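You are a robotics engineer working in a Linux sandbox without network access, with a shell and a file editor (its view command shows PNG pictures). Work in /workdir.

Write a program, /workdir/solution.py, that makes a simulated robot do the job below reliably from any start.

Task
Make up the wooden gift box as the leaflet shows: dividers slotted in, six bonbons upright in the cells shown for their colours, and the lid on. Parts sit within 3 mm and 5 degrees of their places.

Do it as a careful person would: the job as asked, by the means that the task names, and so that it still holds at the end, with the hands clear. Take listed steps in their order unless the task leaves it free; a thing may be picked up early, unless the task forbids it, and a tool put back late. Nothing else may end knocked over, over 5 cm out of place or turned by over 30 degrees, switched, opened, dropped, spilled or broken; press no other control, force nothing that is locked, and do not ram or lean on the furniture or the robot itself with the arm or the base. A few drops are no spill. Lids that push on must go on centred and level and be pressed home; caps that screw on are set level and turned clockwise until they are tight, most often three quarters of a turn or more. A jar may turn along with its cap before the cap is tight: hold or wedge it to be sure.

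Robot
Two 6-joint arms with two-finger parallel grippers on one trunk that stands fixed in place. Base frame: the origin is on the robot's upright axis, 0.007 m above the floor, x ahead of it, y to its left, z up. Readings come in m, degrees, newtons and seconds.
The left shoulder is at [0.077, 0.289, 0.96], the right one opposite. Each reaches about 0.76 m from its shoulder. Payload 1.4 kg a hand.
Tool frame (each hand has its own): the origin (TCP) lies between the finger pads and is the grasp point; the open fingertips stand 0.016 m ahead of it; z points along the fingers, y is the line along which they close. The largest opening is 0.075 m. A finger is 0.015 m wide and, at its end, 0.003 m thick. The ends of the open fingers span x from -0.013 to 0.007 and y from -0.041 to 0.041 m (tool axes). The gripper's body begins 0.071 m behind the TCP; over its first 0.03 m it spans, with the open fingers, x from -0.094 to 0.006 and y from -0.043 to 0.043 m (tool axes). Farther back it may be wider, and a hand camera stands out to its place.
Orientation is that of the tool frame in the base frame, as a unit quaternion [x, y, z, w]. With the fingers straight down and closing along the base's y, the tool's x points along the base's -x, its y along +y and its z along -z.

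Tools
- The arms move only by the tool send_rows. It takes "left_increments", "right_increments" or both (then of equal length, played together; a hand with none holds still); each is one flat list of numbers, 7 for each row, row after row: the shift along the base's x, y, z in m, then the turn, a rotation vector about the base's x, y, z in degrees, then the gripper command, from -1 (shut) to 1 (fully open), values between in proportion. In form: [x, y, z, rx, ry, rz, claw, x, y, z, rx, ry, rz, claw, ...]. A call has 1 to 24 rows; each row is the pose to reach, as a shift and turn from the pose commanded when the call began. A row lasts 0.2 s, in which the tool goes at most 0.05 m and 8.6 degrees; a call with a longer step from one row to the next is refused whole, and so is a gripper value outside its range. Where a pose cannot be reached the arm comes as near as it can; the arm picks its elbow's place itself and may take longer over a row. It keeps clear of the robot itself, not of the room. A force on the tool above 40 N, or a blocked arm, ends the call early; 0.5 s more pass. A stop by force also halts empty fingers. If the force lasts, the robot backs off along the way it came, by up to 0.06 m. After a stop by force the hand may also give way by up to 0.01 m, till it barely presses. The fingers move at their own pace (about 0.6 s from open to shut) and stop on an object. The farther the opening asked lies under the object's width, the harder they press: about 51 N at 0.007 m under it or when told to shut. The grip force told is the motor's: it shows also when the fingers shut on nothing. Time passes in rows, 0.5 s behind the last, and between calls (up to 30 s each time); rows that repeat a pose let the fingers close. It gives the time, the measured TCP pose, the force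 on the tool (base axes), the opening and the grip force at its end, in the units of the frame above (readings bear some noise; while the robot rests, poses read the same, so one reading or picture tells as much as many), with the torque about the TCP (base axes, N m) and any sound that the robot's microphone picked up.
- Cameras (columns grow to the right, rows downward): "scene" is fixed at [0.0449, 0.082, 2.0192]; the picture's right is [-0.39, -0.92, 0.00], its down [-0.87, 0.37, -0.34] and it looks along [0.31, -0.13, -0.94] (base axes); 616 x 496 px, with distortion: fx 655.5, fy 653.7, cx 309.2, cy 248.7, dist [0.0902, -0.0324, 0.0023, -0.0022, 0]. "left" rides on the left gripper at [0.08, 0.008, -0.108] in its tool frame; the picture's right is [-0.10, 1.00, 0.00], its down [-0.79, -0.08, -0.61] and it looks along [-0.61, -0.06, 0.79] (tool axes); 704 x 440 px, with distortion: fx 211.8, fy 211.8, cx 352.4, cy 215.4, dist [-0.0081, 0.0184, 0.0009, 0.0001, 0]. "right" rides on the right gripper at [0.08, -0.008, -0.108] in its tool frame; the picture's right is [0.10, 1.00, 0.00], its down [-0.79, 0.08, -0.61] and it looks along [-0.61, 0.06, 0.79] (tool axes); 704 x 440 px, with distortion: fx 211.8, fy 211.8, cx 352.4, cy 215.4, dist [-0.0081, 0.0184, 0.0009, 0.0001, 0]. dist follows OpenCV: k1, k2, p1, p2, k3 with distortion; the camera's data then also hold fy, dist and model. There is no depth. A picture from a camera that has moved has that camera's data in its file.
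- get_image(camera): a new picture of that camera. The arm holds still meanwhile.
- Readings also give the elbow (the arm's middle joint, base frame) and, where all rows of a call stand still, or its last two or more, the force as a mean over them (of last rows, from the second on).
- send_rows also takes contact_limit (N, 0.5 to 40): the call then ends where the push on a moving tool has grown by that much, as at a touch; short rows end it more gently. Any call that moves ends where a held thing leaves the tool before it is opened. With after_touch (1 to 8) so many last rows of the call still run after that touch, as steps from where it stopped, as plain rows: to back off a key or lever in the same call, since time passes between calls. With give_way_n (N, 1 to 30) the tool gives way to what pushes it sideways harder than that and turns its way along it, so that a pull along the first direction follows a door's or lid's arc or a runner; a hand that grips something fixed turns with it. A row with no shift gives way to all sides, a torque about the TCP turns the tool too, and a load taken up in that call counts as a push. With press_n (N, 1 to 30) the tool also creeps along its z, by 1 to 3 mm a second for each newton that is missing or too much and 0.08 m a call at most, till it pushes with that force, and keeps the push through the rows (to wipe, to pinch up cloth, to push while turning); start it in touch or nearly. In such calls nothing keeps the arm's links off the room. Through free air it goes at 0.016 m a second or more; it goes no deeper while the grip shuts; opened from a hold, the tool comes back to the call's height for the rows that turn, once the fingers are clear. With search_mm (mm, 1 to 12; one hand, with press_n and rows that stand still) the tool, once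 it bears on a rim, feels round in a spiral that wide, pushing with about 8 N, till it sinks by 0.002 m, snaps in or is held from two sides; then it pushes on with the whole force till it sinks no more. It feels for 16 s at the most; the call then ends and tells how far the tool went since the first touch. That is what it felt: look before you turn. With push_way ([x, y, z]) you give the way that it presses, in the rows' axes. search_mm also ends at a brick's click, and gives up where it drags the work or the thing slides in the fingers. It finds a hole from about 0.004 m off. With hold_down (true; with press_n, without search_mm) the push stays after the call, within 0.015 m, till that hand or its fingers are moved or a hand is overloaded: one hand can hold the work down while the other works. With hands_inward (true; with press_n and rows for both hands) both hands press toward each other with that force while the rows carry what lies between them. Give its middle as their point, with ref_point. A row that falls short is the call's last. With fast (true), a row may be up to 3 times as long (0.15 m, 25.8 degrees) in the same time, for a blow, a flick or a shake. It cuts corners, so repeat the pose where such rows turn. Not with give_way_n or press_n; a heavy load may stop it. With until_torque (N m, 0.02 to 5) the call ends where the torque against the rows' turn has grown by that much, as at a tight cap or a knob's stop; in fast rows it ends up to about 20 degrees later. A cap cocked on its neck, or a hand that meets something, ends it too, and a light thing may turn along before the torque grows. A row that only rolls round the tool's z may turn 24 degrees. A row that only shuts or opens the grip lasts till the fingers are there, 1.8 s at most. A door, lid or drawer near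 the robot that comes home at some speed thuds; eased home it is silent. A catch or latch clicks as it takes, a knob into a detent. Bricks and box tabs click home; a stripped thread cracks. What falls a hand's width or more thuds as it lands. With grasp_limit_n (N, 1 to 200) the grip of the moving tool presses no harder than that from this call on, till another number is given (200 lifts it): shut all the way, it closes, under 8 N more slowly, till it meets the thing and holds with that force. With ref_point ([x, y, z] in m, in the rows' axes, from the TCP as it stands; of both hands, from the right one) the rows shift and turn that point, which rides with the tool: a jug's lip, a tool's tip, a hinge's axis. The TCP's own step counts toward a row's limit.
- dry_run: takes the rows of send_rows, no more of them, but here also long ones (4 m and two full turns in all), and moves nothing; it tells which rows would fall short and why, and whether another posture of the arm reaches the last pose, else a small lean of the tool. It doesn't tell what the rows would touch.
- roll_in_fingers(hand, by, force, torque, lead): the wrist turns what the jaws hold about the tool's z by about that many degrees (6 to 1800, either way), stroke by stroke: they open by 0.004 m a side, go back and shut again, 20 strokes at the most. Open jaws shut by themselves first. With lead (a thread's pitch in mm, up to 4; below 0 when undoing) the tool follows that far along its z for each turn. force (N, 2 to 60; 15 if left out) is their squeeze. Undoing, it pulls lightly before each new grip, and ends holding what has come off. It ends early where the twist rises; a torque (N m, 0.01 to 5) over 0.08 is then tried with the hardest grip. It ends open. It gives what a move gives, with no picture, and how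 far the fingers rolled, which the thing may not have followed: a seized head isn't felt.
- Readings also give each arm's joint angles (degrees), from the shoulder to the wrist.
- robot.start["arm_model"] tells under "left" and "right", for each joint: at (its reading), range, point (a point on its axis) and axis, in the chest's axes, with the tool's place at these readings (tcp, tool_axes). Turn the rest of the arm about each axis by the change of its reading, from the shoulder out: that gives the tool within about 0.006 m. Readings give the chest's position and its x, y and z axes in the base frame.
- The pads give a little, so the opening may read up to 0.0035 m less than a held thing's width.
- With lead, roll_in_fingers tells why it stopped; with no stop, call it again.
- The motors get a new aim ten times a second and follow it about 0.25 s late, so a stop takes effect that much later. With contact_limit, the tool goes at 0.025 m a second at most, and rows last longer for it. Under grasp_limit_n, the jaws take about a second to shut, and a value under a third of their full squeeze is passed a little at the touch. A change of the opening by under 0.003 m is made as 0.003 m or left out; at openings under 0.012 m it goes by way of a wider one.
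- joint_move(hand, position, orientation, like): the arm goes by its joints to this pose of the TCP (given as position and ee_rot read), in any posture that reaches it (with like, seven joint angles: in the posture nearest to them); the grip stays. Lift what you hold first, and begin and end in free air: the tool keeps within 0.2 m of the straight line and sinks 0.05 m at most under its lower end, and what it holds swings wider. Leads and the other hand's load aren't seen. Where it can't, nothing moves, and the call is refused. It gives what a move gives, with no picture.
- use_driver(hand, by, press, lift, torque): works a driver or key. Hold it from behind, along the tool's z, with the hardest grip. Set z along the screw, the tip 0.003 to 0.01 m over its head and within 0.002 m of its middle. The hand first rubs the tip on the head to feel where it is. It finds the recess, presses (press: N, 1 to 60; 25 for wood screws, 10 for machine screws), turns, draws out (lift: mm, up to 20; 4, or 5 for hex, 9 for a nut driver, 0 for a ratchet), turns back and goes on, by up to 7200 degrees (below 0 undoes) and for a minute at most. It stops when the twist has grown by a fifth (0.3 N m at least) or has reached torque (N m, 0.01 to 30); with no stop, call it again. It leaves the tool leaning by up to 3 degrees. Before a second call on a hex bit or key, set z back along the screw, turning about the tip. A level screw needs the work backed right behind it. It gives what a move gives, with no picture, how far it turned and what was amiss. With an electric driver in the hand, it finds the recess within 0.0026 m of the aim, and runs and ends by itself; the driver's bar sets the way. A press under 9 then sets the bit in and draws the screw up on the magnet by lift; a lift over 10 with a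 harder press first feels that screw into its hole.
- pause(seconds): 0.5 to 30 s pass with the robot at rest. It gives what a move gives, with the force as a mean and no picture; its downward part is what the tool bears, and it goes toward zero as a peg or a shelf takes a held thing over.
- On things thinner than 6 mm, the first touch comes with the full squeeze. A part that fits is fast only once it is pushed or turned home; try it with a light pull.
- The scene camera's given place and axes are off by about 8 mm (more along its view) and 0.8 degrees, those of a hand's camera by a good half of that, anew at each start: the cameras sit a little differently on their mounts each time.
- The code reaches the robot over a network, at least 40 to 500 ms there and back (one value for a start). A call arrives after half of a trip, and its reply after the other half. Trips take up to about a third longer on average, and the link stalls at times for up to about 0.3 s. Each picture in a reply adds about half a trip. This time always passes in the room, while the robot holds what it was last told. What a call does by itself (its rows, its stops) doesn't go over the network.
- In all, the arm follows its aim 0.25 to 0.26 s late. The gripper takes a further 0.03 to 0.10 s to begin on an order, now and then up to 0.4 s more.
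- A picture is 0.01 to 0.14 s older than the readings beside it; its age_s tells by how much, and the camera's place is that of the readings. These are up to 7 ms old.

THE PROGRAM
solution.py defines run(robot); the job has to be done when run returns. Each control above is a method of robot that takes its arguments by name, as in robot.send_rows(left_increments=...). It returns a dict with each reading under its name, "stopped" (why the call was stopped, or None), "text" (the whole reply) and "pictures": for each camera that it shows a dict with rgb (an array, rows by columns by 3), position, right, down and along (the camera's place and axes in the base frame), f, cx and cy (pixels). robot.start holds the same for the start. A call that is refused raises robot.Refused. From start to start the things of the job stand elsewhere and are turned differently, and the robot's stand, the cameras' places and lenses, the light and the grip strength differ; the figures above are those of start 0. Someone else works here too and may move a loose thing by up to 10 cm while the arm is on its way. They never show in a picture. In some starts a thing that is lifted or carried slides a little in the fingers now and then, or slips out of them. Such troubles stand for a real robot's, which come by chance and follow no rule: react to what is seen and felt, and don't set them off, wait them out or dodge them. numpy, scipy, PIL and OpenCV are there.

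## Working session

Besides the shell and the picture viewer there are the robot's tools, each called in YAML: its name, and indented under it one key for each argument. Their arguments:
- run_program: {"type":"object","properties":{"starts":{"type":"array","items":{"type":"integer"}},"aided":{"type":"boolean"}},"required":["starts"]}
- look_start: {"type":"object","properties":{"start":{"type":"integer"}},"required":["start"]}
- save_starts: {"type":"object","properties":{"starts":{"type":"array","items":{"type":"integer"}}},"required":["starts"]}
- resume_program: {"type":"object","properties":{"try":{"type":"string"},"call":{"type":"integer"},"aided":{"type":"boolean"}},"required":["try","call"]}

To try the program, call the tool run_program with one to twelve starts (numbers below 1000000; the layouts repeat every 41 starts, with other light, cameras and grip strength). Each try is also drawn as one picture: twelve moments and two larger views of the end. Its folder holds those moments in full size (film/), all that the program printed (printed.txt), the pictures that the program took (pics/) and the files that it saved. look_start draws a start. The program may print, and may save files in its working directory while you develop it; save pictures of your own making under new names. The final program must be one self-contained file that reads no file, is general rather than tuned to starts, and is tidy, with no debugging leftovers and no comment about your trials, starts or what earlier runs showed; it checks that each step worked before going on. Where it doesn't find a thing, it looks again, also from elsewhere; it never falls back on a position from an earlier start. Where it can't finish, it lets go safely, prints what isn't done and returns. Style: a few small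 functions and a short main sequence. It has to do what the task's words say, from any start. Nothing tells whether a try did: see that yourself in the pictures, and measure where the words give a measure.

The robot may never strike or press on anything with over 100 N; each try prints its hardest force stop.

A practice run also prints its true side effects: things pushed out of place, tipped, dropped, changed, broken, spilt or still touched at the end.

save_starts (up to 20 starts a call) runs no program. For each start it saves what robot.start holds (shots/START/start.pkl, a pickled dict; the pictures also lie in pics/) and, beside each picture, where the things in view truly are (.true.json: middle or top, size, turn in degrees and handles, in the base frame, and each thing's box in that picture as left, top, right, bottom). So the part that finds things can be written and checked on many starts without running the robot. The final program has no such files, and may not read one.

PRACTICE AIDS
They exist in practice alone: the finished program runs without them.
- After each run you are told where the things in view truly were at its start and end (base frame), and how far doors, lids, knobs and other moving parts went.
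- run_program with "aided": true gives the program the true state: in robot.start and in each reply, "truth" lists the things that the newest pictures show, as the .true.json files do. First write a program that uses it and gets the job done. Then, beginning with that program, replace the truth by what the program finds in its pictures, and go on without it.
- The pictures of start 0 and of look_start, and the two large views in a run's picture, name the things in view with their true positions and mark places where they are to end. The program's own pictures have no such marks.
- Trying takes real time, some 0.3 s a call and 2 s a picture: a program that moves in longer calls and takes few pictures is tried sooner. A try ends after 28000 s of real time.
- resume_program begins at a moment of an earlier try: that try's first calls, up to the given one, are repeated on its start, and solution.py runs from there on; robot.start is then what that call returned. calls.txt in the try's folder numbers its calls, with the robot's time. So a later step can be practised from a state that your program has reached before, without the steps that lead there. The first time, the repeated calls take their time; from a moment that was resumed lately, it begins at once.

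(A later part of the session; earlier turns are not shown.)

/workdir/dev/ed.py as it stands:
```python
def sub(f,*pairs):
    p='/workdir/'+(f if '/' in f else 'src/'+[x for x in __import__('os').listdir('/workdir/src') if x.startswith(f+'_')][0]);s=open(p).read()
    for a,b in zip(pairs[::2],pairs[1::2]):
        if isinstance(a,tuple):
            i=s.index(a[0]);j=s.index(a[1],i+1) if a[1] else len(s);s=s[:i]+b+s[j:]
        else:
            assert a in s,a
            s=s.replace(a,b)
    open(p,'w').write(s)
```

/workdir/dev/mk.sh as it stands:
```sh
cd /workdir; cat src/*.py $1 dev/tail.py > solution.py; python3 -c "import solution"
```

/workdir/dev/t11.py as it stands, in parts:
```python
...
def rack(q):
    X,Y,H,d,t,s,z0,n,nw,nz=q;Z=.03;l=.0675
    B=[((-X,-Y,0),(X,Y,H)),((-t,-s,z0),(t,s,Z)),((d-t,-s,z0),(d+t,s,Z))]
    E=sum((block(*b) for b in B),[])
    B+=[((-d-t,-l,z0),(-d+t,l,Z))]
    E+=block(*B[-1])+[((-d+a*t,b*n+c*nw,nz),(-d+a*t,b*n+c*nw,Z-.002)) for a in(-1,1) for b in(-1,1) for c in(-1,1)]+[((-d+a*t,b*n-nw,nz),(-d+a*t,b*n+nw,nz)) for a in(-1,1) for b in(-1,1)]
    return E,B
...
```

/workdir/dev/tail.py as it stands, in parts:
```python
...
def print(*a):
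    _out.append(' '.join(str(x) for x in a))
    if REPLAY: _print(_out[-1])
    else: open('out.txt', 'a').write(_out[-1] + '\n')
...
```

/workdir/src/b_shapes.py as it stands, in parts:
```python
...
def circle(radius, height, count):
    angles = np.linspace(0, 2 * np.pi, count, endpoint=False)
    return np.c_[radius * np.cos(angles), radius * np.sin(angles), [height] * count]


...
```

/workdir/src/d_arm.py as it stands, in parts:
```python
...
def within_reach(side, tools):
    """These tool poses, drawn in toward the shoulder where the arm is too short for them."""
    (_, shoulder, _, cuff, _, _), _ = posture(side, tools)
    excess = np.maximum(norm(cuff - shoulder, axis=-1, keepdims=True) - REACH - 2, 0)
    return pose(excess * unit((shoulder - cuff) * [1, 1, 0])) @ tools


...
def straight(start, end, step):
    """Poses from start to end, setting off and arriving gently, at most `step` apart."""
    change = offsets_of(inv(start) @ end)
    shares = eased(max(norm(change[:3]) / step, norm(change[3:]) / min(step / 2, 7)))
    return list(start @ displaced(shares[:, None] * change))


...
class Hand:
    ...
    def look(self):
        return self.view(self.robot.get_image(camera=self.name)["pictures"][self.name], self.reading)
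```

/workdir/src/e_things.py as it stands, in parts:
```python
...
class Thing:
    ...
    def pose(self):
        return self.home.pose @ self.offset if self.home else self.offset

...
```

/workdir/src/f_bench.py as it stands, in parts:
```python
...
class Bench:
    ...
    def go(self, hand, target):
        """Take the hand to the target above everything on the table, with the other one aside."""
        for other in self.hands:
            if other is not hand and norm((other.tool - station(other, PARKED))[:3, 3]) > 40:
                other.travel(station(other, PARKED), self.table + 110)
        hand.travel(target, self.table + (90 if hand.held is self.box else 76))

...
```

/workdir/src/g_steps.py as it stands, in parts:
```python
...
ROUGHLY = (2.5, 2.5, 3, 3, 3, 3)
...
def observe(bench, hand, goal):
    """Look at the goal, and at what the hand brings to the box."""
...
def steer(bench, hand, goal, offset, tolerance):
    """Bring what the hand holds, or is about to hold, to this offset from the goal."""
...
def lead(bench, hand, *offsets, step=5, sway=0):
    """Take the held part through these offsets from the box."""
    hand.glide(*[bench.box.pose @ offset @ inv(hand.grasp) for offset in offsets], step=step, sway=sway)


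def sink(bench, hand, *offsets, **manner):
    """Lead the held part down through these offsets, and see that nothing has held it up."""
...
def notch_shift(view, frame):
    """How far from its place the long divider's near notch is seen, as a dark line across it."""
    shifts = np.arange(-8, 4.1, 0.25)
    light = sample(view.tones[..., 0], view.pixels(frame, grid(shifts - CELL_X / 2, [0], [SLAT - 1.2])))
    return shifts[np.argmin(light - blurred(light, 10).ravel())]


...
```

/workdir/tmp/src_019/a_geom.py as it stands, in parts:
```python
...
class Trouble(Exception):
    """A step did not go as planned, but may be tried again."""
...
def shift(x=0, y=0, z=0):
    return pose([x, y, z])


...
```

```bash
cd /workdir/dev && python3 - <<'E'
from ed import sub
sub('c','''        if isinstance(shape, Solid) and best_quality > 0:   # one side of a wall is like the other
''','''        if isinstance(shape, Solid) and best_quality > 0:   # one side of a wall is like the other
            yield from guess @ pose(circle(4, 0, 8))
''','best_quality > 0.92','best_quality > 0.97')
sub('g','    lead(bench, hand, above)\n','    steer(bench, hand, bench.box, above, 4)\n')
E
cat > t78.py <<'E'
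import sys,glob,re,numpy as np
for d in sorted(sum([glob.glob(f'/workdir/runs/{a}*') for a in sys.argv[1:]],[])):
    t=open(d+'/out.txt').read();t=t[t.index('long divider'):];t=re.split('SEAT|BACK',t)[0];o=[]
    for m in re.finditer(r'  #(\d+) \[(.*?)\] T\[(.*?)\] (\d+).*F(-?\d+)',t):
        b=np.array(m[2].split(),float)
        if b[2]<38: o.append('%4.1f %4.1f %4.1f a%4.1f F%d'%(*b[:3],b[5],int(m[5])))
    print(d[15:17]+d[23:],' | '.join(o))
E
python3 t78.py 036 040 044
```

```text
36174  0.2  0.6 32.9 a 0.4 F-1 |  1.0 -0.2 25.4 a-0.1 F1 | -0.0  0.3 -0.2 a-0.0 F3
36181  0.2  0.4 33.0 a 0.1 F1 |  0.9 -0.5 23.7 a-0.1 F0 |  0.8 -0.1  0.0 a-0.1 F2
36183 
36187  0.4  0.0 33.4 a 0.1 F-1 |  0.9  0.3 25.9 a-0.0 F0 |  0.6 -0.9 -1.0 a-0.1 F4
36199 -0.1 -0.7 35.2 a-0.2 F1 |  0.9 -0.5 25.5 a-0.0 F-1 |  0.3  0.3 -0.1 a-0.1 F3
36202 -0.3 -0.1 32.0 a 0.3 F0 |  0.3  0.3 22.3 a-0.1 F-2 | -0.5  0.3  0.1 a-0.1 F2
36203  0.1 -0.1 32.2 a-0.1 F-1 |  0.7  0.0 24.7 a-0.1 F1 |  0.2 -0.0 -0.4 a-0.1 F2
36204  0.2  0.2 32.4 a 0.0 F0 |  0.8  0.4 23.8 a-0.1 F0 |  0.0  0.2 -0.6 a-0.1 F3
40205  0.0  1.7 33.7 a 1.2 F-1 |  0.8  0.1 24.6 a-0.1 F0 |  0.6 -0.4 -0.3 a-0.1 F4
40206  0.4  0.4 32.8 a 0.2 F-1 |  0.4  0.2 23.4 a-0.1 F0 | -0.2  0.2 -0.2 a-0.1 F2
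40207 -0.2  0.2 32.9 a 0.4 F-1 |  0.7 -0.3 24.1 a 0.1 F0 |  0.4  0.1  0.0 a 0.2 F3
40208  0.1  0.8 34.5 a 0.6 F0 |  0.7 -0.4 25.4 a 0.0 F0 |  0.3  0.3 -0.1 a-0.1 F2
40209  0.0  0.2 32.7 a-0.1 F0 |  0.6 -0.2 25.4 a-0.1 F0 | -0.0 -0.5 -0.2 a-0.2 F2
40210 -0.0  0.4 35.7 a 0.1 F-1 |  1.4  1.1 28.1 a 0.6 F4
40211 -0.1  0.6 33.3 a 0.1 F0 |  0.5 -0.1 25.1 a 0.0 F0 | -0.5  0.0 -0.5 a-0.4 F6
40212  0.5  0.0 34.0 a-0.1 F-1 |  0.7 -0.1 26.1 a-0.0 F0 |  0.0  0.0 -0.8 a-0.1 F4
40213  0.1  0.1 33.1 a 0.5 F0 |  0.7 -0.1 24.5 a 0.2 F0 |  0.4 -0.2 -0.5 a 0.2 F6
40229  0.4 -0.2 32.5 a 0.2 F0 |  1.0 -0.6 25.0 a-0.1 F-1 |  0.5  0.0 -0.5 a-0.0 F0
44214  0.9  0.2 35.9 a 0.5 F3 |  2.5 -0.4 29.4 a 0.8 F4
44216  0.2 -0.2 33.2 a 0.2 F0 |  0.7  0.4 26.6 a 0.2 F0 |  0.6  0.2  0.1 a 0.1 F2
44217 -0.0  0.6 33.5 a 0.2 F-1 |  1.1  0.7 28.8 a 0.4 F3 | -0.8  1.0 17.2 a 0.6 F28
44218  0.3 -0.5 32.7 a-0.0 F-1 |  0.8 -0.5 25.6 a-0.1 F0 |  0.8 -0.4 -0.2 a-0.1 F6
44221  6.4  1.7 34.8 a-0.3 F2 | -0.4  0.1 34.3 a 0.2 F0 |  0.3 -0.2 25.6 a-0.2 F0 | -1.1  0.1 -0.6 a 0.1 F3
44223  0.5 -0.1 33.1 a 0.3 F0 |  1.1 -0.1 24.1 a-0.2 F0 |  0.8 -0.1 -0.6 a-0.2 F0
44225  0.2 -0.1 31.7 a 0.1 F0 |  0.8 -0.4 24.1 a 0.1 F0 | -0.1 -0.4 -0.2 a 0.1 F3
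44226  0.4 -0.3 33.6 a 0.2 F0 |  0.8  0.2 25.5 a-0.0 F0 |  0.7 -0.2 -0.5 a-0.3 F3
44227  0.2 -0.4 30.5 a-0.2 F0 |  0.6  0.4 25.1 a-0.0 F0 | -0.1 -0.3 -0.2 a-0.1 F8
44230  0.5  0.7 32.1 a 0.5 F0 |  0.9  0.4 24.1 a 0.1 F0 |  0.4  0.2 -0.1 a 0.1 F1
```

```bash
cd /workdir && RAW=1 V='(2,(270,0,440,330),4)' python3 dev/rp.py 044_start217 41 43 45 47
```

```text
(no output)
```

View /workdir/tmp/a.png

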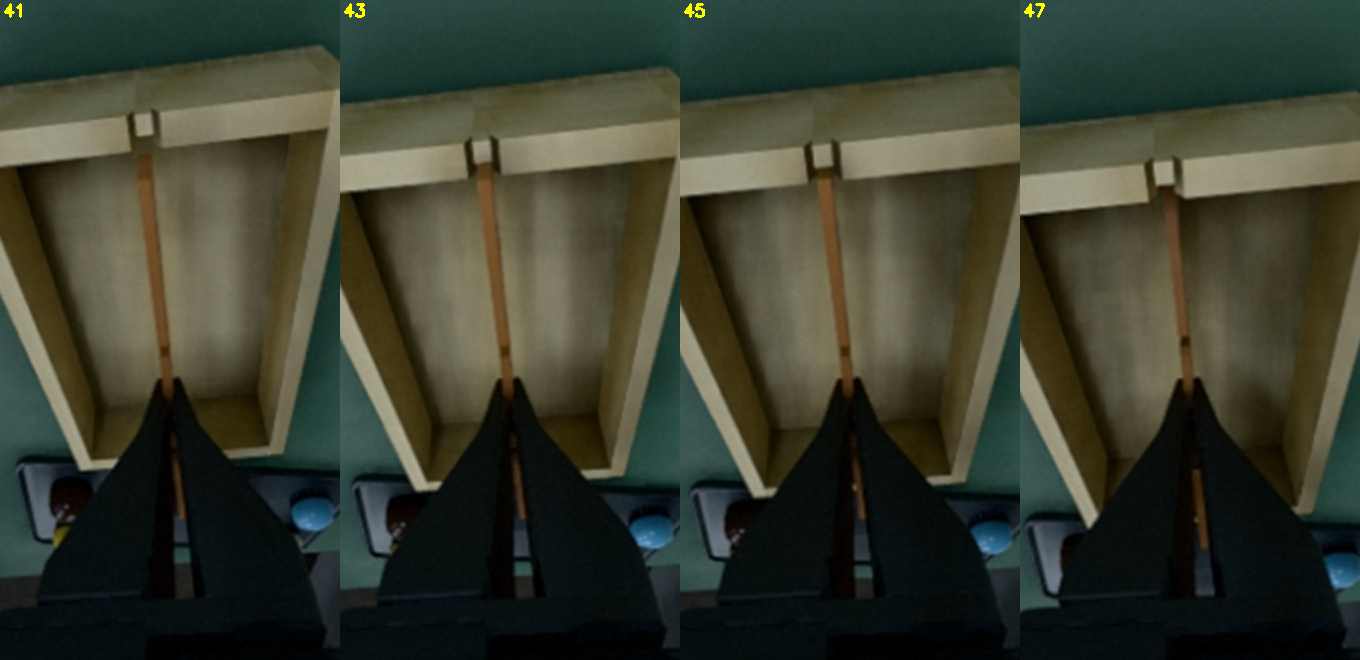

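```bash
cd /workdir/dev && python3 - <<'E'
from ed import sub
sub('g',('def sink','def pick'),'''def sink(bench, hand, *offsets, **manner):
    """Lead the held part down through these offsets; tells how far above the last one it stays."""
    lead(bench, hand, *offsets, **manner)
    observe(bench, hand, bench.box)
    height = (inv(bench.box.pose) @ hand.tool @ hand.grasp)[2, 3]
    if height > max(offsets[-1][2, 3] + 4, hand.held.seat[2, 3] + 2.5):
        raise Trouble(f"the {hand.held.name} is caught")
    return height - offsets[-1][2, 3]


''',('    view = sink(bench, hand, at(-2.5','    sink(bench, hand, at(0, -17)'),'''    if all(sink(bench, hand, at(-2, -6, 10), at(-6, -14, 10), step=0.7, sway=1.2) > 1.3 for _ in range(3)):
        raise Trouble("the long divider rests on the rim")
    if abs(notch_shift(hand.look(), hand.tool @ hand.grasp)) > 2.2:
        raise Trouble("the long divider has turned in the fingers")
''','''    bench.go(hand, rack.pose @ shift(z=25) @ stand @ hand.hold.tool)
    steer(bench, hand, rack, shift(z=20) @ stand, ROUGHLY)
''','''    bench.go(hand, rack.pose @ shift(z=45) @ stand @ hand.hold.tool, height=125)
    observe(bench, hand, rack)
    steer(bench, hand, rack, shift(z=35) @ stand, ROUGHLY)
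''')
sub('f','def go(self, hand, target):','def go(self, hand, target, height=76):','(90 if hand.held is self.box else 76))','(90 if hand.held is self.box else height))')
sub('d',('        aims = within_reach','            turns ='),'''        aims = list(within_reach(self.side, pose(-self.sag) @ aims))
        while aims:
            some = np.array_split(aims, (len(aims) + 23) // 24)[0]
            aims = aims[len(some):]
''',('            self.command = self.reading if','    def allow_for'),'''            short = reply["stopped"] or "out of reach" in reply["text"]
            self.command = self.reading if short else some[-1]
            if reply["stopped"]:
                raise Trouble(f"the {self.name} hand was stopped: {reply['stopped']}")
            if short and aims:
                aims[:1] = straight(self.command, aims[0], 15)

''')
E
cd ..; sh dev/mk.sh; dev/s 044_start226 50 100 | cut -c1-110;  dev/s 044_start226 346 356; dev/s 044_start226 418 424;  dev/s 044_start230 345 356
```

```text
 #52 short divider [1.0 1.0 23.7 0.7 0.0 0.5] q 0.89 F [0 0 0] z 12.5
 #55 short divider [0.1 0.9 0.9 0.1 0.2 0.3] q 0.64 F [0 0 0] z 12.4
Trying again: the short divider has slid in the fingers
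 BACK #59
 #63 rack [-25.2 -13.3 36.9 -0.4 0.2 89.7] q 0.94 F [0 1 1] z 0.7
 #67 rack [-26.5 -13.9 18.3 -0.0 -0.4 89.7] q 0.91 F [-4 -2 11] z 0.1
 SQUARED #68 [0.1 0.1 -0.6 0.3 0.2 -0.1]
 #70 [-2.1 2.7 48.6 0.3 -0.0 0.8] T[-2.7 3.2 50.0] 0 q 0.99 0.87 slid [0.1 -0.6 0.2] F1 w1.8
 #73 [3.6 -0.9 46.3 0.2 -7.8 0.0] T[0.7 -0.6 47.0] 8 q 0.97 0.80 slid [0.1 -0.6 0.2] F2 w1.8
 #76 [0.6 1.2 26.6 0.0 -0.3 1.4] T[0.1 1.4 28.0] 0 q 0.97 0.92 slid [0.1 -0.6 0.2] F1 w1.8
 #78 [0.5 -0.0 22.3 0.3 -0.1 0.2] T[-0.5 0.6 23.0] 0 q 0.98 0.96 slid [0.1 -0.6 0.2] F2 w1.8
 #80 [0.2 -2.3 8.9 0.3 0.1 0.2] T[-0.6 -3.0 10.0] 0 q 0.95 0.92 slid [0.1 -0.6 0.2] F1 w1.8
 #82 [1.5 -2.3 6.1 -0.3 -0.5 0.2] T[-0.0 -2.2 8.0] 3 q 0.95 0.92 slid [0.1 -0.6 0.2] F25 w1.8
Trying again: the short divider is caught
 BACK #82
 #88 rack [-26.2 -14.6 38.3 -0.3 0.6 90.1] q 0.95 F [0 -1 1] z 0.6
 #92 rack [-25.8 -13.6 17.5 -0.1 0.5 90.1] q 0.96 F [-3 0 17] z -0.1
 SQUARED #93 [-0.0 0.1 0.3 -0.1 -0.4 -0.2]
 #95 [1.7 3.9 47.5 0.5 -0.7 0.8] T[0.4 3.6 48.0] 1 q 0.96 0.86 slid [-0.1 0.4 -0.4] F0 w1.8
 #98 [5.4 -0.9 46.8 0.1 -8.2 -0.1] T[2.5 -0.3 47.0] 8 q 0.98 0.82 slid [-0.1 0.4 -0.4] F1 w1.8
 #346 purple bonbon [2.0 -0.3 1.8 -0.3 0.4 0.3] q 0.98 F [0 0 0] z 5.5
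 #348 purple bonbon [0.0 -0.5 0.4 -0.5 0.1 -0.3] q 0.93 F [0 -1 0] z 5.2
Trying again: the right hand was stopped: stopped in row 5 (right hand): the held thing left the tool; the commanded pose is 
 BACK #352
 PICK #356 purple bonbon right at [313.9 -42.4 749.6] tilt 15 yaw -1 to yaw 34 roll -8
 BACK #422
 PICK #423 lid left at [480.7 376.9 743.7] tilt 20 yaw 90 to yaw 34 roll 0
 #347 box [3.7 -1.8 47.1 -19.0 5.8 148.8] q 0.93 F [1 2 0] z 1.8
 SEAT #347 orange bonbon 0.2 [0.4 -0.0] T[0.4 -0.2 0.5] 0 0.98
 #349 box [-41.8 -1.2 48.2 -19.2 5.8 149.3] q 0.98 F [1 2 0] z 1.7
 SEAT #349 white bonbon 0.8 [0.6 -0.5] T[0.3 -0.2 0.5] 0 0.98
 PICK #349 purple bonbon right at [471.1 -143.8 743.6] tilt 15 yaw -2 to yaw -19 roll -8
Trying again: the purple bonbon is not where it was
 BACK #353
 PICK #354 purple bonbon right at [457.5 -201.3 746.4] tilt 15 yaw -2 to yaw -19 roll -8
```

```bash
cd /workdir/dev && cat > t79.py <<'E'
import sys,glob,re,numpy as np
R=[]
for d in sorted(sum([glob.glob(f'/workdir/runs/{a}*') for a in sys.argv[1:]],[])):
    for t in re.split('PICK',open(d+'/out.txt').read()):
        if 'short divider' not in t[:30]: continue
        for u in t.split('SEAT')[0].split('BACK'):
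            B=[np.array(m[1].split(),float) for m in re.finditer(r'  #\d+ \[(.*?)\]',u)]
            if len(B)>3 and B[-2][2]<15: R.append((B[-3][1],B[-2][1],B[-2][2],B[-1][2]))
            elif B and 'Trying' in u: print(d[15:17]+d[23:],B[-1],u.split('again: the')[1][:30].strip())
R=np.array(R);print(len(R),R.mean(0).round(1),R.std(0).round(1));print(R[(abs(R[:,1])>1.1)|(R[:,3]>1.5)].tolist())
E
python3 t79.py 034 036 04[034]
```

```text
34188 [ 4.9 -0.9 48.5 -0.3 -7.7 -0.4] box is not where it was
34188 [ 2.6  0.2 45.3 -0.4 -7.5 -0. ] box is not where it was
34188 [ 2.7  0.3 46.  -0.3 -7.4 -0.1] box is not where it was
34188 [ 4.3  0.3 47.5 -0.1 -7.4  0.2] box is not where it was
44227 [ 0.6  0.2 49.9 -0.5 -0.2 -0.1] short divider has slid in the
87 [ 0.   0.3  9.1 -0.2] [0.5 0.9 0.8 1.2]
[[0.3, -1.3, 8.2, -0.5], [-0.5, -1.3, 8.8, 0.3], [-0.4, 1.6, 9.7, 7.9], [0.5, 1.3, 10.0, -0.2], [-0.5, -1.9, 8.3, 0.2], [0.0, 1.5, 9.9, -0.4], [-0.5, -1.6, 7.9, -0.9], [0.0, 1.3, 9.0, -0.2], [-0.3, -1.3, 9.2, -0.8], [0.3, 1.6, 9.0, -0.4], [0.4, 1.2, 9.5, -0.3], [0.6, 2.1, 7.6, -0.6], [0.5, -1.4, 8.0, -0.3], [-0.0, -1.7, 9.8, -0.3], [0.2, 1.8, 8.8, -0.5], [0.0, 1.2, 8.7, -0.2], [0.7, 1.2, 9.2, -0.7], [0.8, 1.5, 9.7, -0.0], [0.9, 1.2, 7.8, -0.2], [0.6, 1.4, 9.7, 0.2], [-0.0, -2.3, 8.9, 6.1]]
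```

```bash
cd /workdir/dev && python3 - <<'E'
from ed import sub
sub('g','sink(bench, hand, shift(z=10) @ seat','sink(bench, hand, shift(z=6) @ seat')
E
cd ..; sh dev/mk.sh
```

```text
(no output)
```

run_program:
  starts: [217,223,233,234,235,237,238,239,241,242]
  aided: true

```text
start 217: the program ran to its end; ended at 901 s after 357 calls; force stops 0; side effects: none; picture: runs/045_start217/film.png
truly, at the start (base frame, m): wooden gift box middle [0.452, 0.02, 0.75], turned -96.0 degrees; long divider middle [0.315, 0.223, 0.751], turned -14.0 degrees; short divider middle [0.306, 0.184, 0.751], turned -14.0 degrees; short divider middle [0.296, 0.145, 0.751], turned -14.0 degrees; brown bonbon middle [0.359, -0.117, 0.747], turned 70.0 degrees; purple bonbon middle [0.414, -0.136, 0.747], turned 70.0 degrees; green bonbon middle [0.394, -0.191, 0.747], turned 70.0 degrees; orange bonbon middle [0.468, -0.155, 0.747], turned 70.0 degrees; pink bonbon middle [0.449, -0.21, 0.747], turned 70.0 degrees; white bonbon middle [0.504, -0.229, 0.747], turned 70.0 degrees; gift box lid middle [0.555, 0.221, 0.744], turned 91.0 degrees; yellow bonbon middle [0.34, -0.171, 0.747], turned 70.0 degrees; bonbon dish middle [0.431, -0.173, 0.734], turned -110.0 degrees; slat rack middle [0.306, 0.184, 0.739], turned -104.0 degrees; blue bonbon middle [0.523, -0.175, 0.747], turned 70.0 degrees; gift box leaflet middle [0.744, -0.036, 0.863], turned -96.0 degrees
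truly, at the end (base frame, m): wooden gift box middle [0.447, 0.03, 0.75], turned -96.0 degrees; gift box lid middle [0.446, 0.031, 0.778], turned 84.0 degrees; slat rack middle [0.306, 0.186, 0.739], turned -103.0 degrees; yellow bonbon middle [0.34, -0.171, 0.747], turned 70.0 degrees; bonbon dish middle [0.431, -0.173, 0.734], turned -110.0 degrees; blue bonbon middle [0.523, -0.175, 0.747], turned 70.0 degrees; price rail middle [0.647, 0.551, 0.756], turned -4.0 degrees; cross brace middle [0.651, 0.597, 0.762], turned -4.0 degrees; header sign middle [0.654, 0.643, 0.775], turned -4.0 degrees
END calls 357 pics 114 t 901.0 cpu 41

start 223: the program ran to its end; ended at 995 s after 373 calls; force stops 0; side effects: none; picture: runs/045_start223/film.png
truly, at the start (base frame, m): wooden gift box middle [0.614, 0.002, 0.759], turned 139.0 degrees; long divider middle [0.415, 0.164, 0.76], turned -22.0 degrees; short divider middle [0.4, 0.127, 0.76], turned -22.0 degrees; short divider middle [0.385, 0.09, 0.76], turned -22.0 degrees; brown bonbon middle [0.44, -0.157, 0.756], turned 92.0 degrees; purple bonbon middle [0.498, -0.155, 0.756], turned 92.0 degrees; green bonbon middle [0.499, -0.213, 0.756], turned 92.0 degrees; orange bonbon middle [0.556, -0.153, 0.756], turned 92.0 degrees; pink bonbon middle [0.557, -0.211, 0.756], turned 92.0 degrees; white bonbon middle [0.615, -0.209, 0.756], turned 92.0 degrees; gift box lid middle [0.564, 0.214, 0.753], turned 71.0 degrees; slat rack middle [0.4, 0.127, 0.748], turned -112.0 degrees; yellow bonbon middle [0.441, -0.215, 0.756], turned 92.0 degrees; bonbon dish middle [0.527, -0.183, 0.743], turned -88.0 degrees; blue bonbon middle [0.614, -0.151, 0.756], turned 92.0 degrees
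truly, at the end (base frame, m): wooden gift box middle [0.437, -0.02, 0.759], turned -176.0 degrees; gift box lid middle [0.438, -0.02, 0.787], turned 4.0 degrees; yellow bonbon middle [0.441, -0.215, 0.756], turned 92.0 degrees; slat rack middle [0.402, 0.13, 0.748], turned -112.0 degrees; bonbon dish middle [0.527, -0.183, 0.743], turned -88.0 degrees; price rail middle [0.638, 0.6, 0.765], turned 6.0 degrees; blue bonbon middle [0.614, -0.151, 0.756], turned 92.0 degrees
into line with the box
Trying again: the hand does not come into line with the box
END calls 373 pics 126 t 995.1 cpu 49

start 233: the program ran to its end; ended at 973 s after 407 calls; force stops 0; side effects: none; picture: runs/045_start233/film.png
truly, at the start (base frame, m): wooden gift box middle [0.432, 0.064, 0.758], turned 104.0 degrees; long divider middle [0.527, 0.332, 0.759], turned 28.0 degrees; short divider middle [0.546, 0.297, 0.759], turned 28.0 degrees; short divider middle [0.565, 0.261, 0.759], turned 28.0 degrees; brown bonbon middle [0.438, -0.137, 0.754], turned 105.0 degrees; purple bonbon middle [0.494, -0.121, 0.754], turned 105.0 degrees; green bonbon middle [0.509, -0.178, 0.754], turned 105.0 degrees; orange bonbon middle [0.55, -0.106, 0.754], turned 105.0 degrees; pink bonbon middle [0.565, -0.162, 0.754], turned 105.0 degrees; white bonbon middle [0.621, -0.147, 0.754], turned 105.0 degrees; gift box lid middle [0.59, 0.078, 0.752], turned 88.0 degrees; slat rack middle [0.546, 0.297, 0.747], turned -62.0 degrees; yellow bonbon middle [0.453, -0.193, 0.754], turned 105.0 degrees; bonbon dish middle [0.529, -0.142, 0.742], turned -75.0 degrees; blue bonbon middle [0.606, -0.091, 0.754], turned 105.0 degrees
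truly, at the end (base frame, m): wooden gift box middle [0.419, 0.072, 0.758], turned 104.0 degrees; gift box lid middle [0.42, 0.072, 0.786], turned 104.0 degrees; slat rack middle [0.546, 0.296, 0.747], turned -62.0 degrees; yellow bonbon middle [0.453, -0.193, 0.754], turned 105.0 degrees; bonbon dish middle [0.529, -0.142, 0.742], turned -75.0 degrees
Trying again: the hand does not come into line with the box
END calls 407 pics 132 t 972.9 cpu 39

start 234: the program ran to its end; ended at 977 s after 424 calls; force stops 0; side effects: bonbon blueberry broken; picture: runs/045_start234/film.png
truly, at the start (base frame, m): wooden gift box middle [0.46, 0.113, 0.767], turned 129.0 degrees; long divider middle [0.488, 0.343, 0.768], turned 16.0 degrees; short divider middle [0.499, 0.305, 0.768], turned 16.0 degrees; short divider middle [0.51, 0.267, 0.768], turned 16.0 degrees; brown bonbon middle [0.454, -0.083, 0.764], turned 92.0 degrees; purple bonbon middle [0.512, -0.081, 0.764], turned 92.0 degrees; green bonbon middle [0.513, -0.139, 0.764], turned 92.0 degrees; orange bonbon middle [0.569, -0.079, 0.764], turned 92.0 degrees; pink bonbon middle [0.571, -0.137, 0.764], turned 92.0 degrees; white bonbon middle [0.629, -0.135, 0.764], turned 92.0 degrees; gift box lid middle [0.639, 0.259, 0.761], turned -93.0 degrees; yellow bonbon middle [0.455, -0.141, 0.764], turned 92.0 degrees; bonbon dish middle [0.541, -0.109, 0.751], turned -88.0 degrees; blue bonbon middle [0.627, -0.077, 0.764], turned 92.0 degrees; slat rack middle [0.499, 0.305, 0.756], turned -74.0 degrees
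truly, at the end (base frame, m): wooden gift box middle [0.399, 0.07, 0.767], turned 91.0 degrees; gift box lid middle [0.4, 0.071, 0.795], turned -89.0 degrees; slat rack middle [0.499, 0.305, 0.756], turned -74.0 degrees; yellow bonbon middle [0.455, -0.141, 0.764], turned 92.0 degrees; bonbon dish middle [0.541, -0.109, 0.751], turned -88.0 degrees
END calls 424 pics 142 t 976.8 cpu 42

start 235: the program ran to its end; ended at 830 s after 373 calls; force stops 0; side effects: none; picture: runs/045_start235/film.png
truly, at the start (base frame, m): wooden gift box middle [0.393, 0.025, 0.759], turned 18.0 degrees; long divider middle [0.289, 0.292, 0.76], turned -6.0 degrees; short divider middle [0.285, 0.252, 0.76], turned -6.0 degrees; short divider middle [0.281, 0.212, 0.76], turned -6.0 degrees; brown bonbon middle [0.273, -0.135, 0.756], turned 91.0 degrees; purple bonbon middle [0.331, -0.133, 0.756], turned 91.0 degrees; green bonbon middle [0.332, -0.191, 0.756], turned 91.0 degrees; orange bonbon middle [0.389, -0.132, 0.756], turned 91.0 degrees; pink bonbon middle [0.39, -0.19, 0.756], turned 91.0 degrees; white bonbon middle [0.448, -0.189, 0.756], turned 91.0 degrees; gift box lid middle [0.459, 0.282, 0.753], turned -121.0 degrees; bonbon dish middle [0.361, -0.162, 0.743], turned -89.0 degrees; yellow bonbon middle [0.274, -0.193, 0.756], turned 91.0 degrees; blue bonbon middle [0.447, -0.131, 0.756], turned 91.0 degrees; slat rack middle [0.285, 0.252, 0.748], turned -96.0 degrees; gift box leaflet middle [0.681, 0.058, 0.872], turned -90.0 degrees
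truly, at the end (base frame, m): wooden gift box middle [0.38, 0.031, 0.759], turned 17.0 degrees; gift box lid middle [0.38, 0.03, 0.787], turned -163.0 degrees; slat rack middle [0.285, 0.252, 0.748], turned -96.0 degrees; yellow bonbon middle [0.274, -0.193, 0.756], turned 91.0 degrees; bonbon dish middle [0.361, -0.162, 0.743], turned -89.0 degrees; blue bonbon middle [0.447, -0.131, 0.756], turned 91.0 degrees; price rail middle [0.569, 0.624, 0.765], turned 2.0 degrees; cross brace middle [0.567, 0.67, 0.771], turned 2.0 degrees; header sign middle [0.565, 0.715, 0.784], turned 2.0 degrees; board rack middle [0.565, 0.715, 0.751], turned -88.0 degrees
END calls 373 pics 121 t 829.5 cpu 45

start 237: the program ran to its end; ended at 956 s after 398 calls; force stops 0; side effects: none; picture: runs/045_start237/film.png
truly, at the start (base frame, m): wooden gift box middle [0.581, -0.023, 0.765], turned -127.0 degrees; long divider middle [0.409, 0.084, 0.766], turned 12.0 degrees; short divider middle [0.418, 0.045, 0.766], turned 12.0 degrees; short divider middle [0.426, 0.006, 0.766], turned 12.0 degrees; brown bonbon middle [0.317, -0.197, 0.762], turned 93.0 degrees; purple bonbon middle [0.375, -0.194, 0.762], turned 93.0 degrees; green bonbon middle [0.378, -0.252, 0.762], turned 93.0 degrees; orange bonbon middle [0.433, -0.19, 0.762], turned 93.0 degrees; pink bonbon middle [0.436, -0.248, 0.762], turned 93.0 degrees; white bonbon middle [0.494, -0.245, 0.762], turned 93.0 degrees; gift box lid middle [0.535, 0.197, 0.76], turned -98.0 degrees; yellow bonbon middle [0.32, -0.255, 0.762], turned 93.0 degrees; bonbon dish middle [0.405, -0.221, 0.749], turned -87.0 degrees; blue bonbon middle [0.491, -0.187, 0.762], turned 93.0 degrees; slat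 rack middle [0.418, 0.045, 0.754], turned -78.0 degrees
truly, at the end (base frame, m): wooden gift box middle [0.383, -0.102, 0.765], turned -180.0 degrees; gift box lid middle [0.383, -0.103, 0.793], turned 0.0 degrees; yellow bonbon middle [0.32, -0.255, 0.762], turned 93.0 degrees; bonbon dish middle [0.405, -0.221, 0.749], turned -87.0 degrees; blue bonbon middle [0.491, -0.187, 0.762], turned 93.0 degrees; slat rack middle [0.418, 0.046, 0.754], turned -77.0 degrees
END calls 398 pics 136 t 955.7 cpu 51

start 238: the program ran to its end; ended at 766 s after 327 calls; force stops 0; side effects: none; picture: runs/045_start238/film.png
truly, at the start (base frame, m): wooden gift box middle [0.339, 0.147, 0.763], turned -178.0 degrees; long divider middle [0.285, 0.333, 0.764], turned -27.0 degrees; short divider middle [0.267, 0.297, 0.764], turned -27.0 degrees; short divider middle [0.249, 0.262, 0.764], turned -27.0 degrees; brown bonbon middle [0.285, -0.06, 0.759], turned 95.0 degrees; purple bonbon middle [0.343, -0.055, 0.759], turned 95.0 degrees; green bonbon middle [0.347, -0.113, 0.759], turned 95.0 degrees; orange bonbon middle [0.4, -0.051, 0.759], turned 95.0 degrees; pink bonbon middle [0.405, -0.108, 0.759], turned 95.0 degrees; white bonbon middle [0.463, -0.104, 0.759], turned 95.0 degrees; gift box lid middle [0.47, 0.304, 0.757], turned -96.0 degrees; slat rack middle [0.267, 0.297, 0.752], turned -117.0 degrees; yellow bonbon middle [0.29, -0.118, 0.759], turned 95.0 degrees; blue bonbon middle [0.458, -0.046, 0.759], turned 95.0 degrees; gift box leaflet middle [0.678, 0.138, 0.875], turned -94.0 degrees; bonbon dish middle [0.374, -0.082, 0.747], turned -85.0 degrees
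truly, at the end (base frame, m): wooden gift box middle [0.331, 0.154, 0.763], turned -178.0 degrees; gift box lid middle [0.331, 0.154, 0.79], turned -178.0 degrees; slat rack middle [0.267, 0.297, 0.752], turned -117.0 degrees; yellow bonbon middle [0.29, -0.118, 0.759], turned 95.0 degrees; bonbon dish middle [0.374, -0.082, 0.747], turned -85.0 degrees; price rail middle [0.58, 0.666, 0.769], turned 0.0 degrees; cross brace middle [0.58, 0.712, 0.774], turned 0.0 degrees
END calls 327 pics 111 t 765.9 cpu 38

start 239: the program ran to its end; ended at 1153 s after 459 calls; force stops 0; side effects: none; picture: runs/045_start239/film.png
truly, at the start (base frame, m): wooden gift box middle [0.471, 0.181, 0.762], turned 121.0 degrees; long divider middle [0.334, 0.417, 0.763], turned 36.0 degrees; short divider middle [0.357, 0.385, 0.763], turned 36.0 degrees; short divider middle [0.38, 0.352, 0.763], turned 36.0 degrees; brown bonbon middle [0.361, 0.01, 0.759], turned 91.0 degrees; purple bonbon middle [0.419, 0.01, 0.759], turned 91.0 degrees; green bonbon middle [0.419, -0.048, 0.759], turned 91.0 degrees; orange bonbon middle [0.477, 0.011, 0.759], turned 91.0 degrees; pink bonbon middle [0.477, -0.047, 0.759], turned 91.0 degrees; white bonbon middle [0.535, -0.046, 0.759], turned 91.0 degrees; gift box lid middle [0.495, 0.461, 0.757], turned -67.0 degrees; slat rack middle [0.357, 0.385, 0.751], turned -54.0 degrees; yellow bonbon middle [0.361, -0.048, 0.759], turned 91.0 degrees; bonbon dish middle [0.448, -0.018, 0.746], turned -89.0 degrees
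truly, at the end (base frame, m): wooden gift box middle [0.456, 0.182, 0.762], turned 122.0 degrees; gift box lid middle [0.456, 0.182, 0.79], turned -58.0 degrees; slat rack middle [0.358, 0.385, 0.751], turned -54.0 degrees; yellow bonbon middle [0.361, -0.048, 0.759], turned 91.0 degrees; gift box leaflet middle [0.729, 0.297, 0.875], turned -88.0 degrees
END calls 459 pics 167 t 1152.9 cpu 48

start 241: the program ran to its end; ended at 1212 s after 549 calls; force stops 0; side effects: none; picture: runs/045_start241/film.png
truly, at the start (base frame, m): wooden gift box middle [0.414, 0.019, 0.766], turned -95.0 degrees; long divider middle [0.494, 0.287, 0.767], turned 29.0 degrees; short divider middle [0.514, 0.252, 0.767], turned 29.0 degrees; short divider middle [0.533, 0.218, 0.767], turned 29.0 degrees; brown bonbon middle [0.493, -0.136, 0.763], turned 96.0 degrees; purple bonbon middle [0.551, -0.13, 0.763], turned 96.0 degrees; green bonbon middle [0.556, -0.188, 0.763], turned 96.0 degrees; orange bonbon middle [0.608, -0.125, 0.763], turned 96.0 degrees; pink bonbon middle [0.614, -0.182, 0.763], turned 96.0 degrees; white bonbon middle [0.672, -0.177, 0.763], turned 96.0 degrees; gift box lid middle [0.597, 0.019, 0.761], turned -99.0 degrees; slat rack middle [0.514, 0.252, 0.755], turned -61.0 degrees; yellow bonbon middle [0.498, -0.193, 0.763], turned 96.0 degrees
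truly, at the end (base frame, m): wooden gift box middle [0.402, 0.032, 0.766], turned -93.0 degrees; long divider middle [0.402, 0.032, 0.76], turned -93.0 degrees; short divider middle [0.401, 0.01, 0.76], turned -3.0 degrees; short divider middle [0.404, 0.054, 0.76], turned -3.0 degrees; brown bonbon middle [0.379, 0.033, 0.764], turned 95.0 degrees; purple bonbon middle [0.551, -0.13, 0.763], turned 96.0 degrees; green bonbon middle [0.383, 0.077, 0.764], turned -171.0 degrees; orange bonbon middle [0.427, 0.077, 0.764], turned 143.0 degrees; pink bonbon middle [0.377, -0.011, 0.764], turned -165.0 degrees; white bonbon middle [0.532, -0.08, 0.761], turned -52.0 degrees; gift box lid middle [0.536, 0.039, 0.761], turned -98.0 degrees; slat rack middle [0.514, 0.254, 0.755], turned -61.0 degrees; yellow bonbon middle [0.498, -0.193, 0.763], turned 96.0 degrees
g, as a step went wrong too often. Not in place: white bonbon, purple bonbon, lid
END calls 549 pics 178 t 1211.8 cpu 55

start 242: the program ran to its end; ended at 979 s after 434 calls; force stops 0; side effects: none; picture: runs/045_start242/film.png
truly, at the start (base frame, m): wooden gift box middle [0.409, -0.071, 0.762], turned -41.0 degrees; long divider middle [0.53, 0.154, 0.763], turned 0.0 degrees; short divider middle [0.53, 0.114, 0.763], turned 0.0 degrees; short divider middle [0.531, 0.074, 0.763], turned 0.0 degrees; brown bonbon middle [0.36, -0.238, 0.758], turned 85.0 degrees; purple bonbon middle [0.418, -0.243, 0.758], turned 85.0 degrees; green bonbon middle [0.412, -0.301, 0.758], turned 85.0 degrees; orange bonbon middle [0.476, -0.249, 0.758], turned 85.0 degrees; pink bonbon middle [0.47, -0.306, 0.758], turned 85.0 degrees; white bonbon middle [0.528, -0.312, 0.758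], turned 85.0 degrees; gift box lid middle [0.61, -0.077, 0.756], turned 67.0 degrees; yellow bonbon middle [0.355, -0.296, 0.758], turned 85.0 degrees; bonbon dish middle [0.444, -0.275, 0.746], turned -95.0 degrees; slat rack middle [0.53, 0.114, 0.751], turned -90.0 degrees
truly, at the end (base frame, m): wooden gift box middle [0.342, -0.09, 0.762], turned 91.0 degrees; long divider middle [0.342, -0.09, 0.756], turned -89.0 degrees; short divider middle [0.342, -0.068, 0.756], turned 1.0 degrees; short divider middle [0.342, -0.112, 0.756], turned 1.0 degrees; brown bonbon middle [0.364, -0.089, 0.759], turned 87.0 degrees; purple bonbon middle [0.319, -0.048, 0.759], turned 178.0 degrees; green bonbon middle [0.365, -0.134, 0.759], turned 178.0 degrees; orange bonbon middle [0.319, -0.133, 0.759], turned 178.0 degrees; pink bonbon middle [0.364, -0.045, 0.759], turned 178.0 degrees; white bonbon middle [0.319, -0.09, 0.759], turned 84.0 degrees; gift box lid middle [0.343, -0.089, 0.79], turned 91.0 degrees; yellow bonbon middle [0.355, -0.296, 0.758], turned 85.0 degrees; bonbon dish middle [0.444, -0.275, 0.746], turned -95.0 degrees; blue bonbon middle [0.533, -0.254, 0.758], turned 85.0 degrees; slat rack middle [0.531, 0.112, 0.751], turned -90.0 degrees
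END calls 434 pics 141 t 978.9 cpu 51
```

```bash
cd /workdir && ls && wc -l src/*.py && dev/r 045
```

```text
dev
pics
runs
shots
solution.py
src
start0
tmp
   86 src/a_geom.py
  168 src/b_shapes.py
  242 src/c_vision.py
  196 src/d_arm.py
   80 src/e_things.py
  163 src/f_bench.py
  445 src/g_steps.py
   30 src/h_main.py
 1410 total
045_start217 ............li354 0.1/1.4
045_start223 CARRY box [617 -13 137] [450 -30 0]; ............!hand does not come into line with box#338; !hand does not come into line with box#347; !hand does not come into line with box#356; li370 0.8/1.0
045_start233 .br167 2.4/1.8; .............!hand does not come into line with box#389; li405 0.5/1.0
045_start234 CARRY box [463 106 128] [410 50 89]; .........pu335 2.2/2.1; .......li422 0.6/1.4
045_start235 .br166 2.2/1.5; .............li371 0.6/1.0
045_start237 CARRY box [579 -28 52] [400 -90 180]; ....or247 2.3/1.7; ............pu368 2.3/2.5; li395 0.7/1.0
045_start238 ............li325 0.4/0.0
045_start239 ..sh167 1.5/0.6 TILT4; sh170 5.7/0.4; sh211 1.2/0.4 TILT3; .....pu346 2.5/2.2; .sh379 3.6/0.8; .....wh430 2.3/2.1; .li457 0.2/0.0
045_start241 .br176 2.4/2.8; ...pi261 2.4/2.3; ....!right hand was stopped: stopped in row 9 (#331; or378 2.1/1.8; gr391 3.5/3.5; ....or446 2.1/1.8; !right hand was stopped: stopped in row 16 #461; !white is not where it was#491; !white is not where it was#497; !fingers have missed white#509; !fingers have missed white#527; !white is not where it was#533; !white is not where it was#539; !white is not where it was#545; Stopping, as a step went wrong too often. Not in place: whit
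045_start242 CARRY box [414 -69 138] [ 360 -100 89]; ....wh269 4.3/4.5; ......pu373 2.0/2.5; .....pu409 2.0/2.5; li431 0.4/1.4
```

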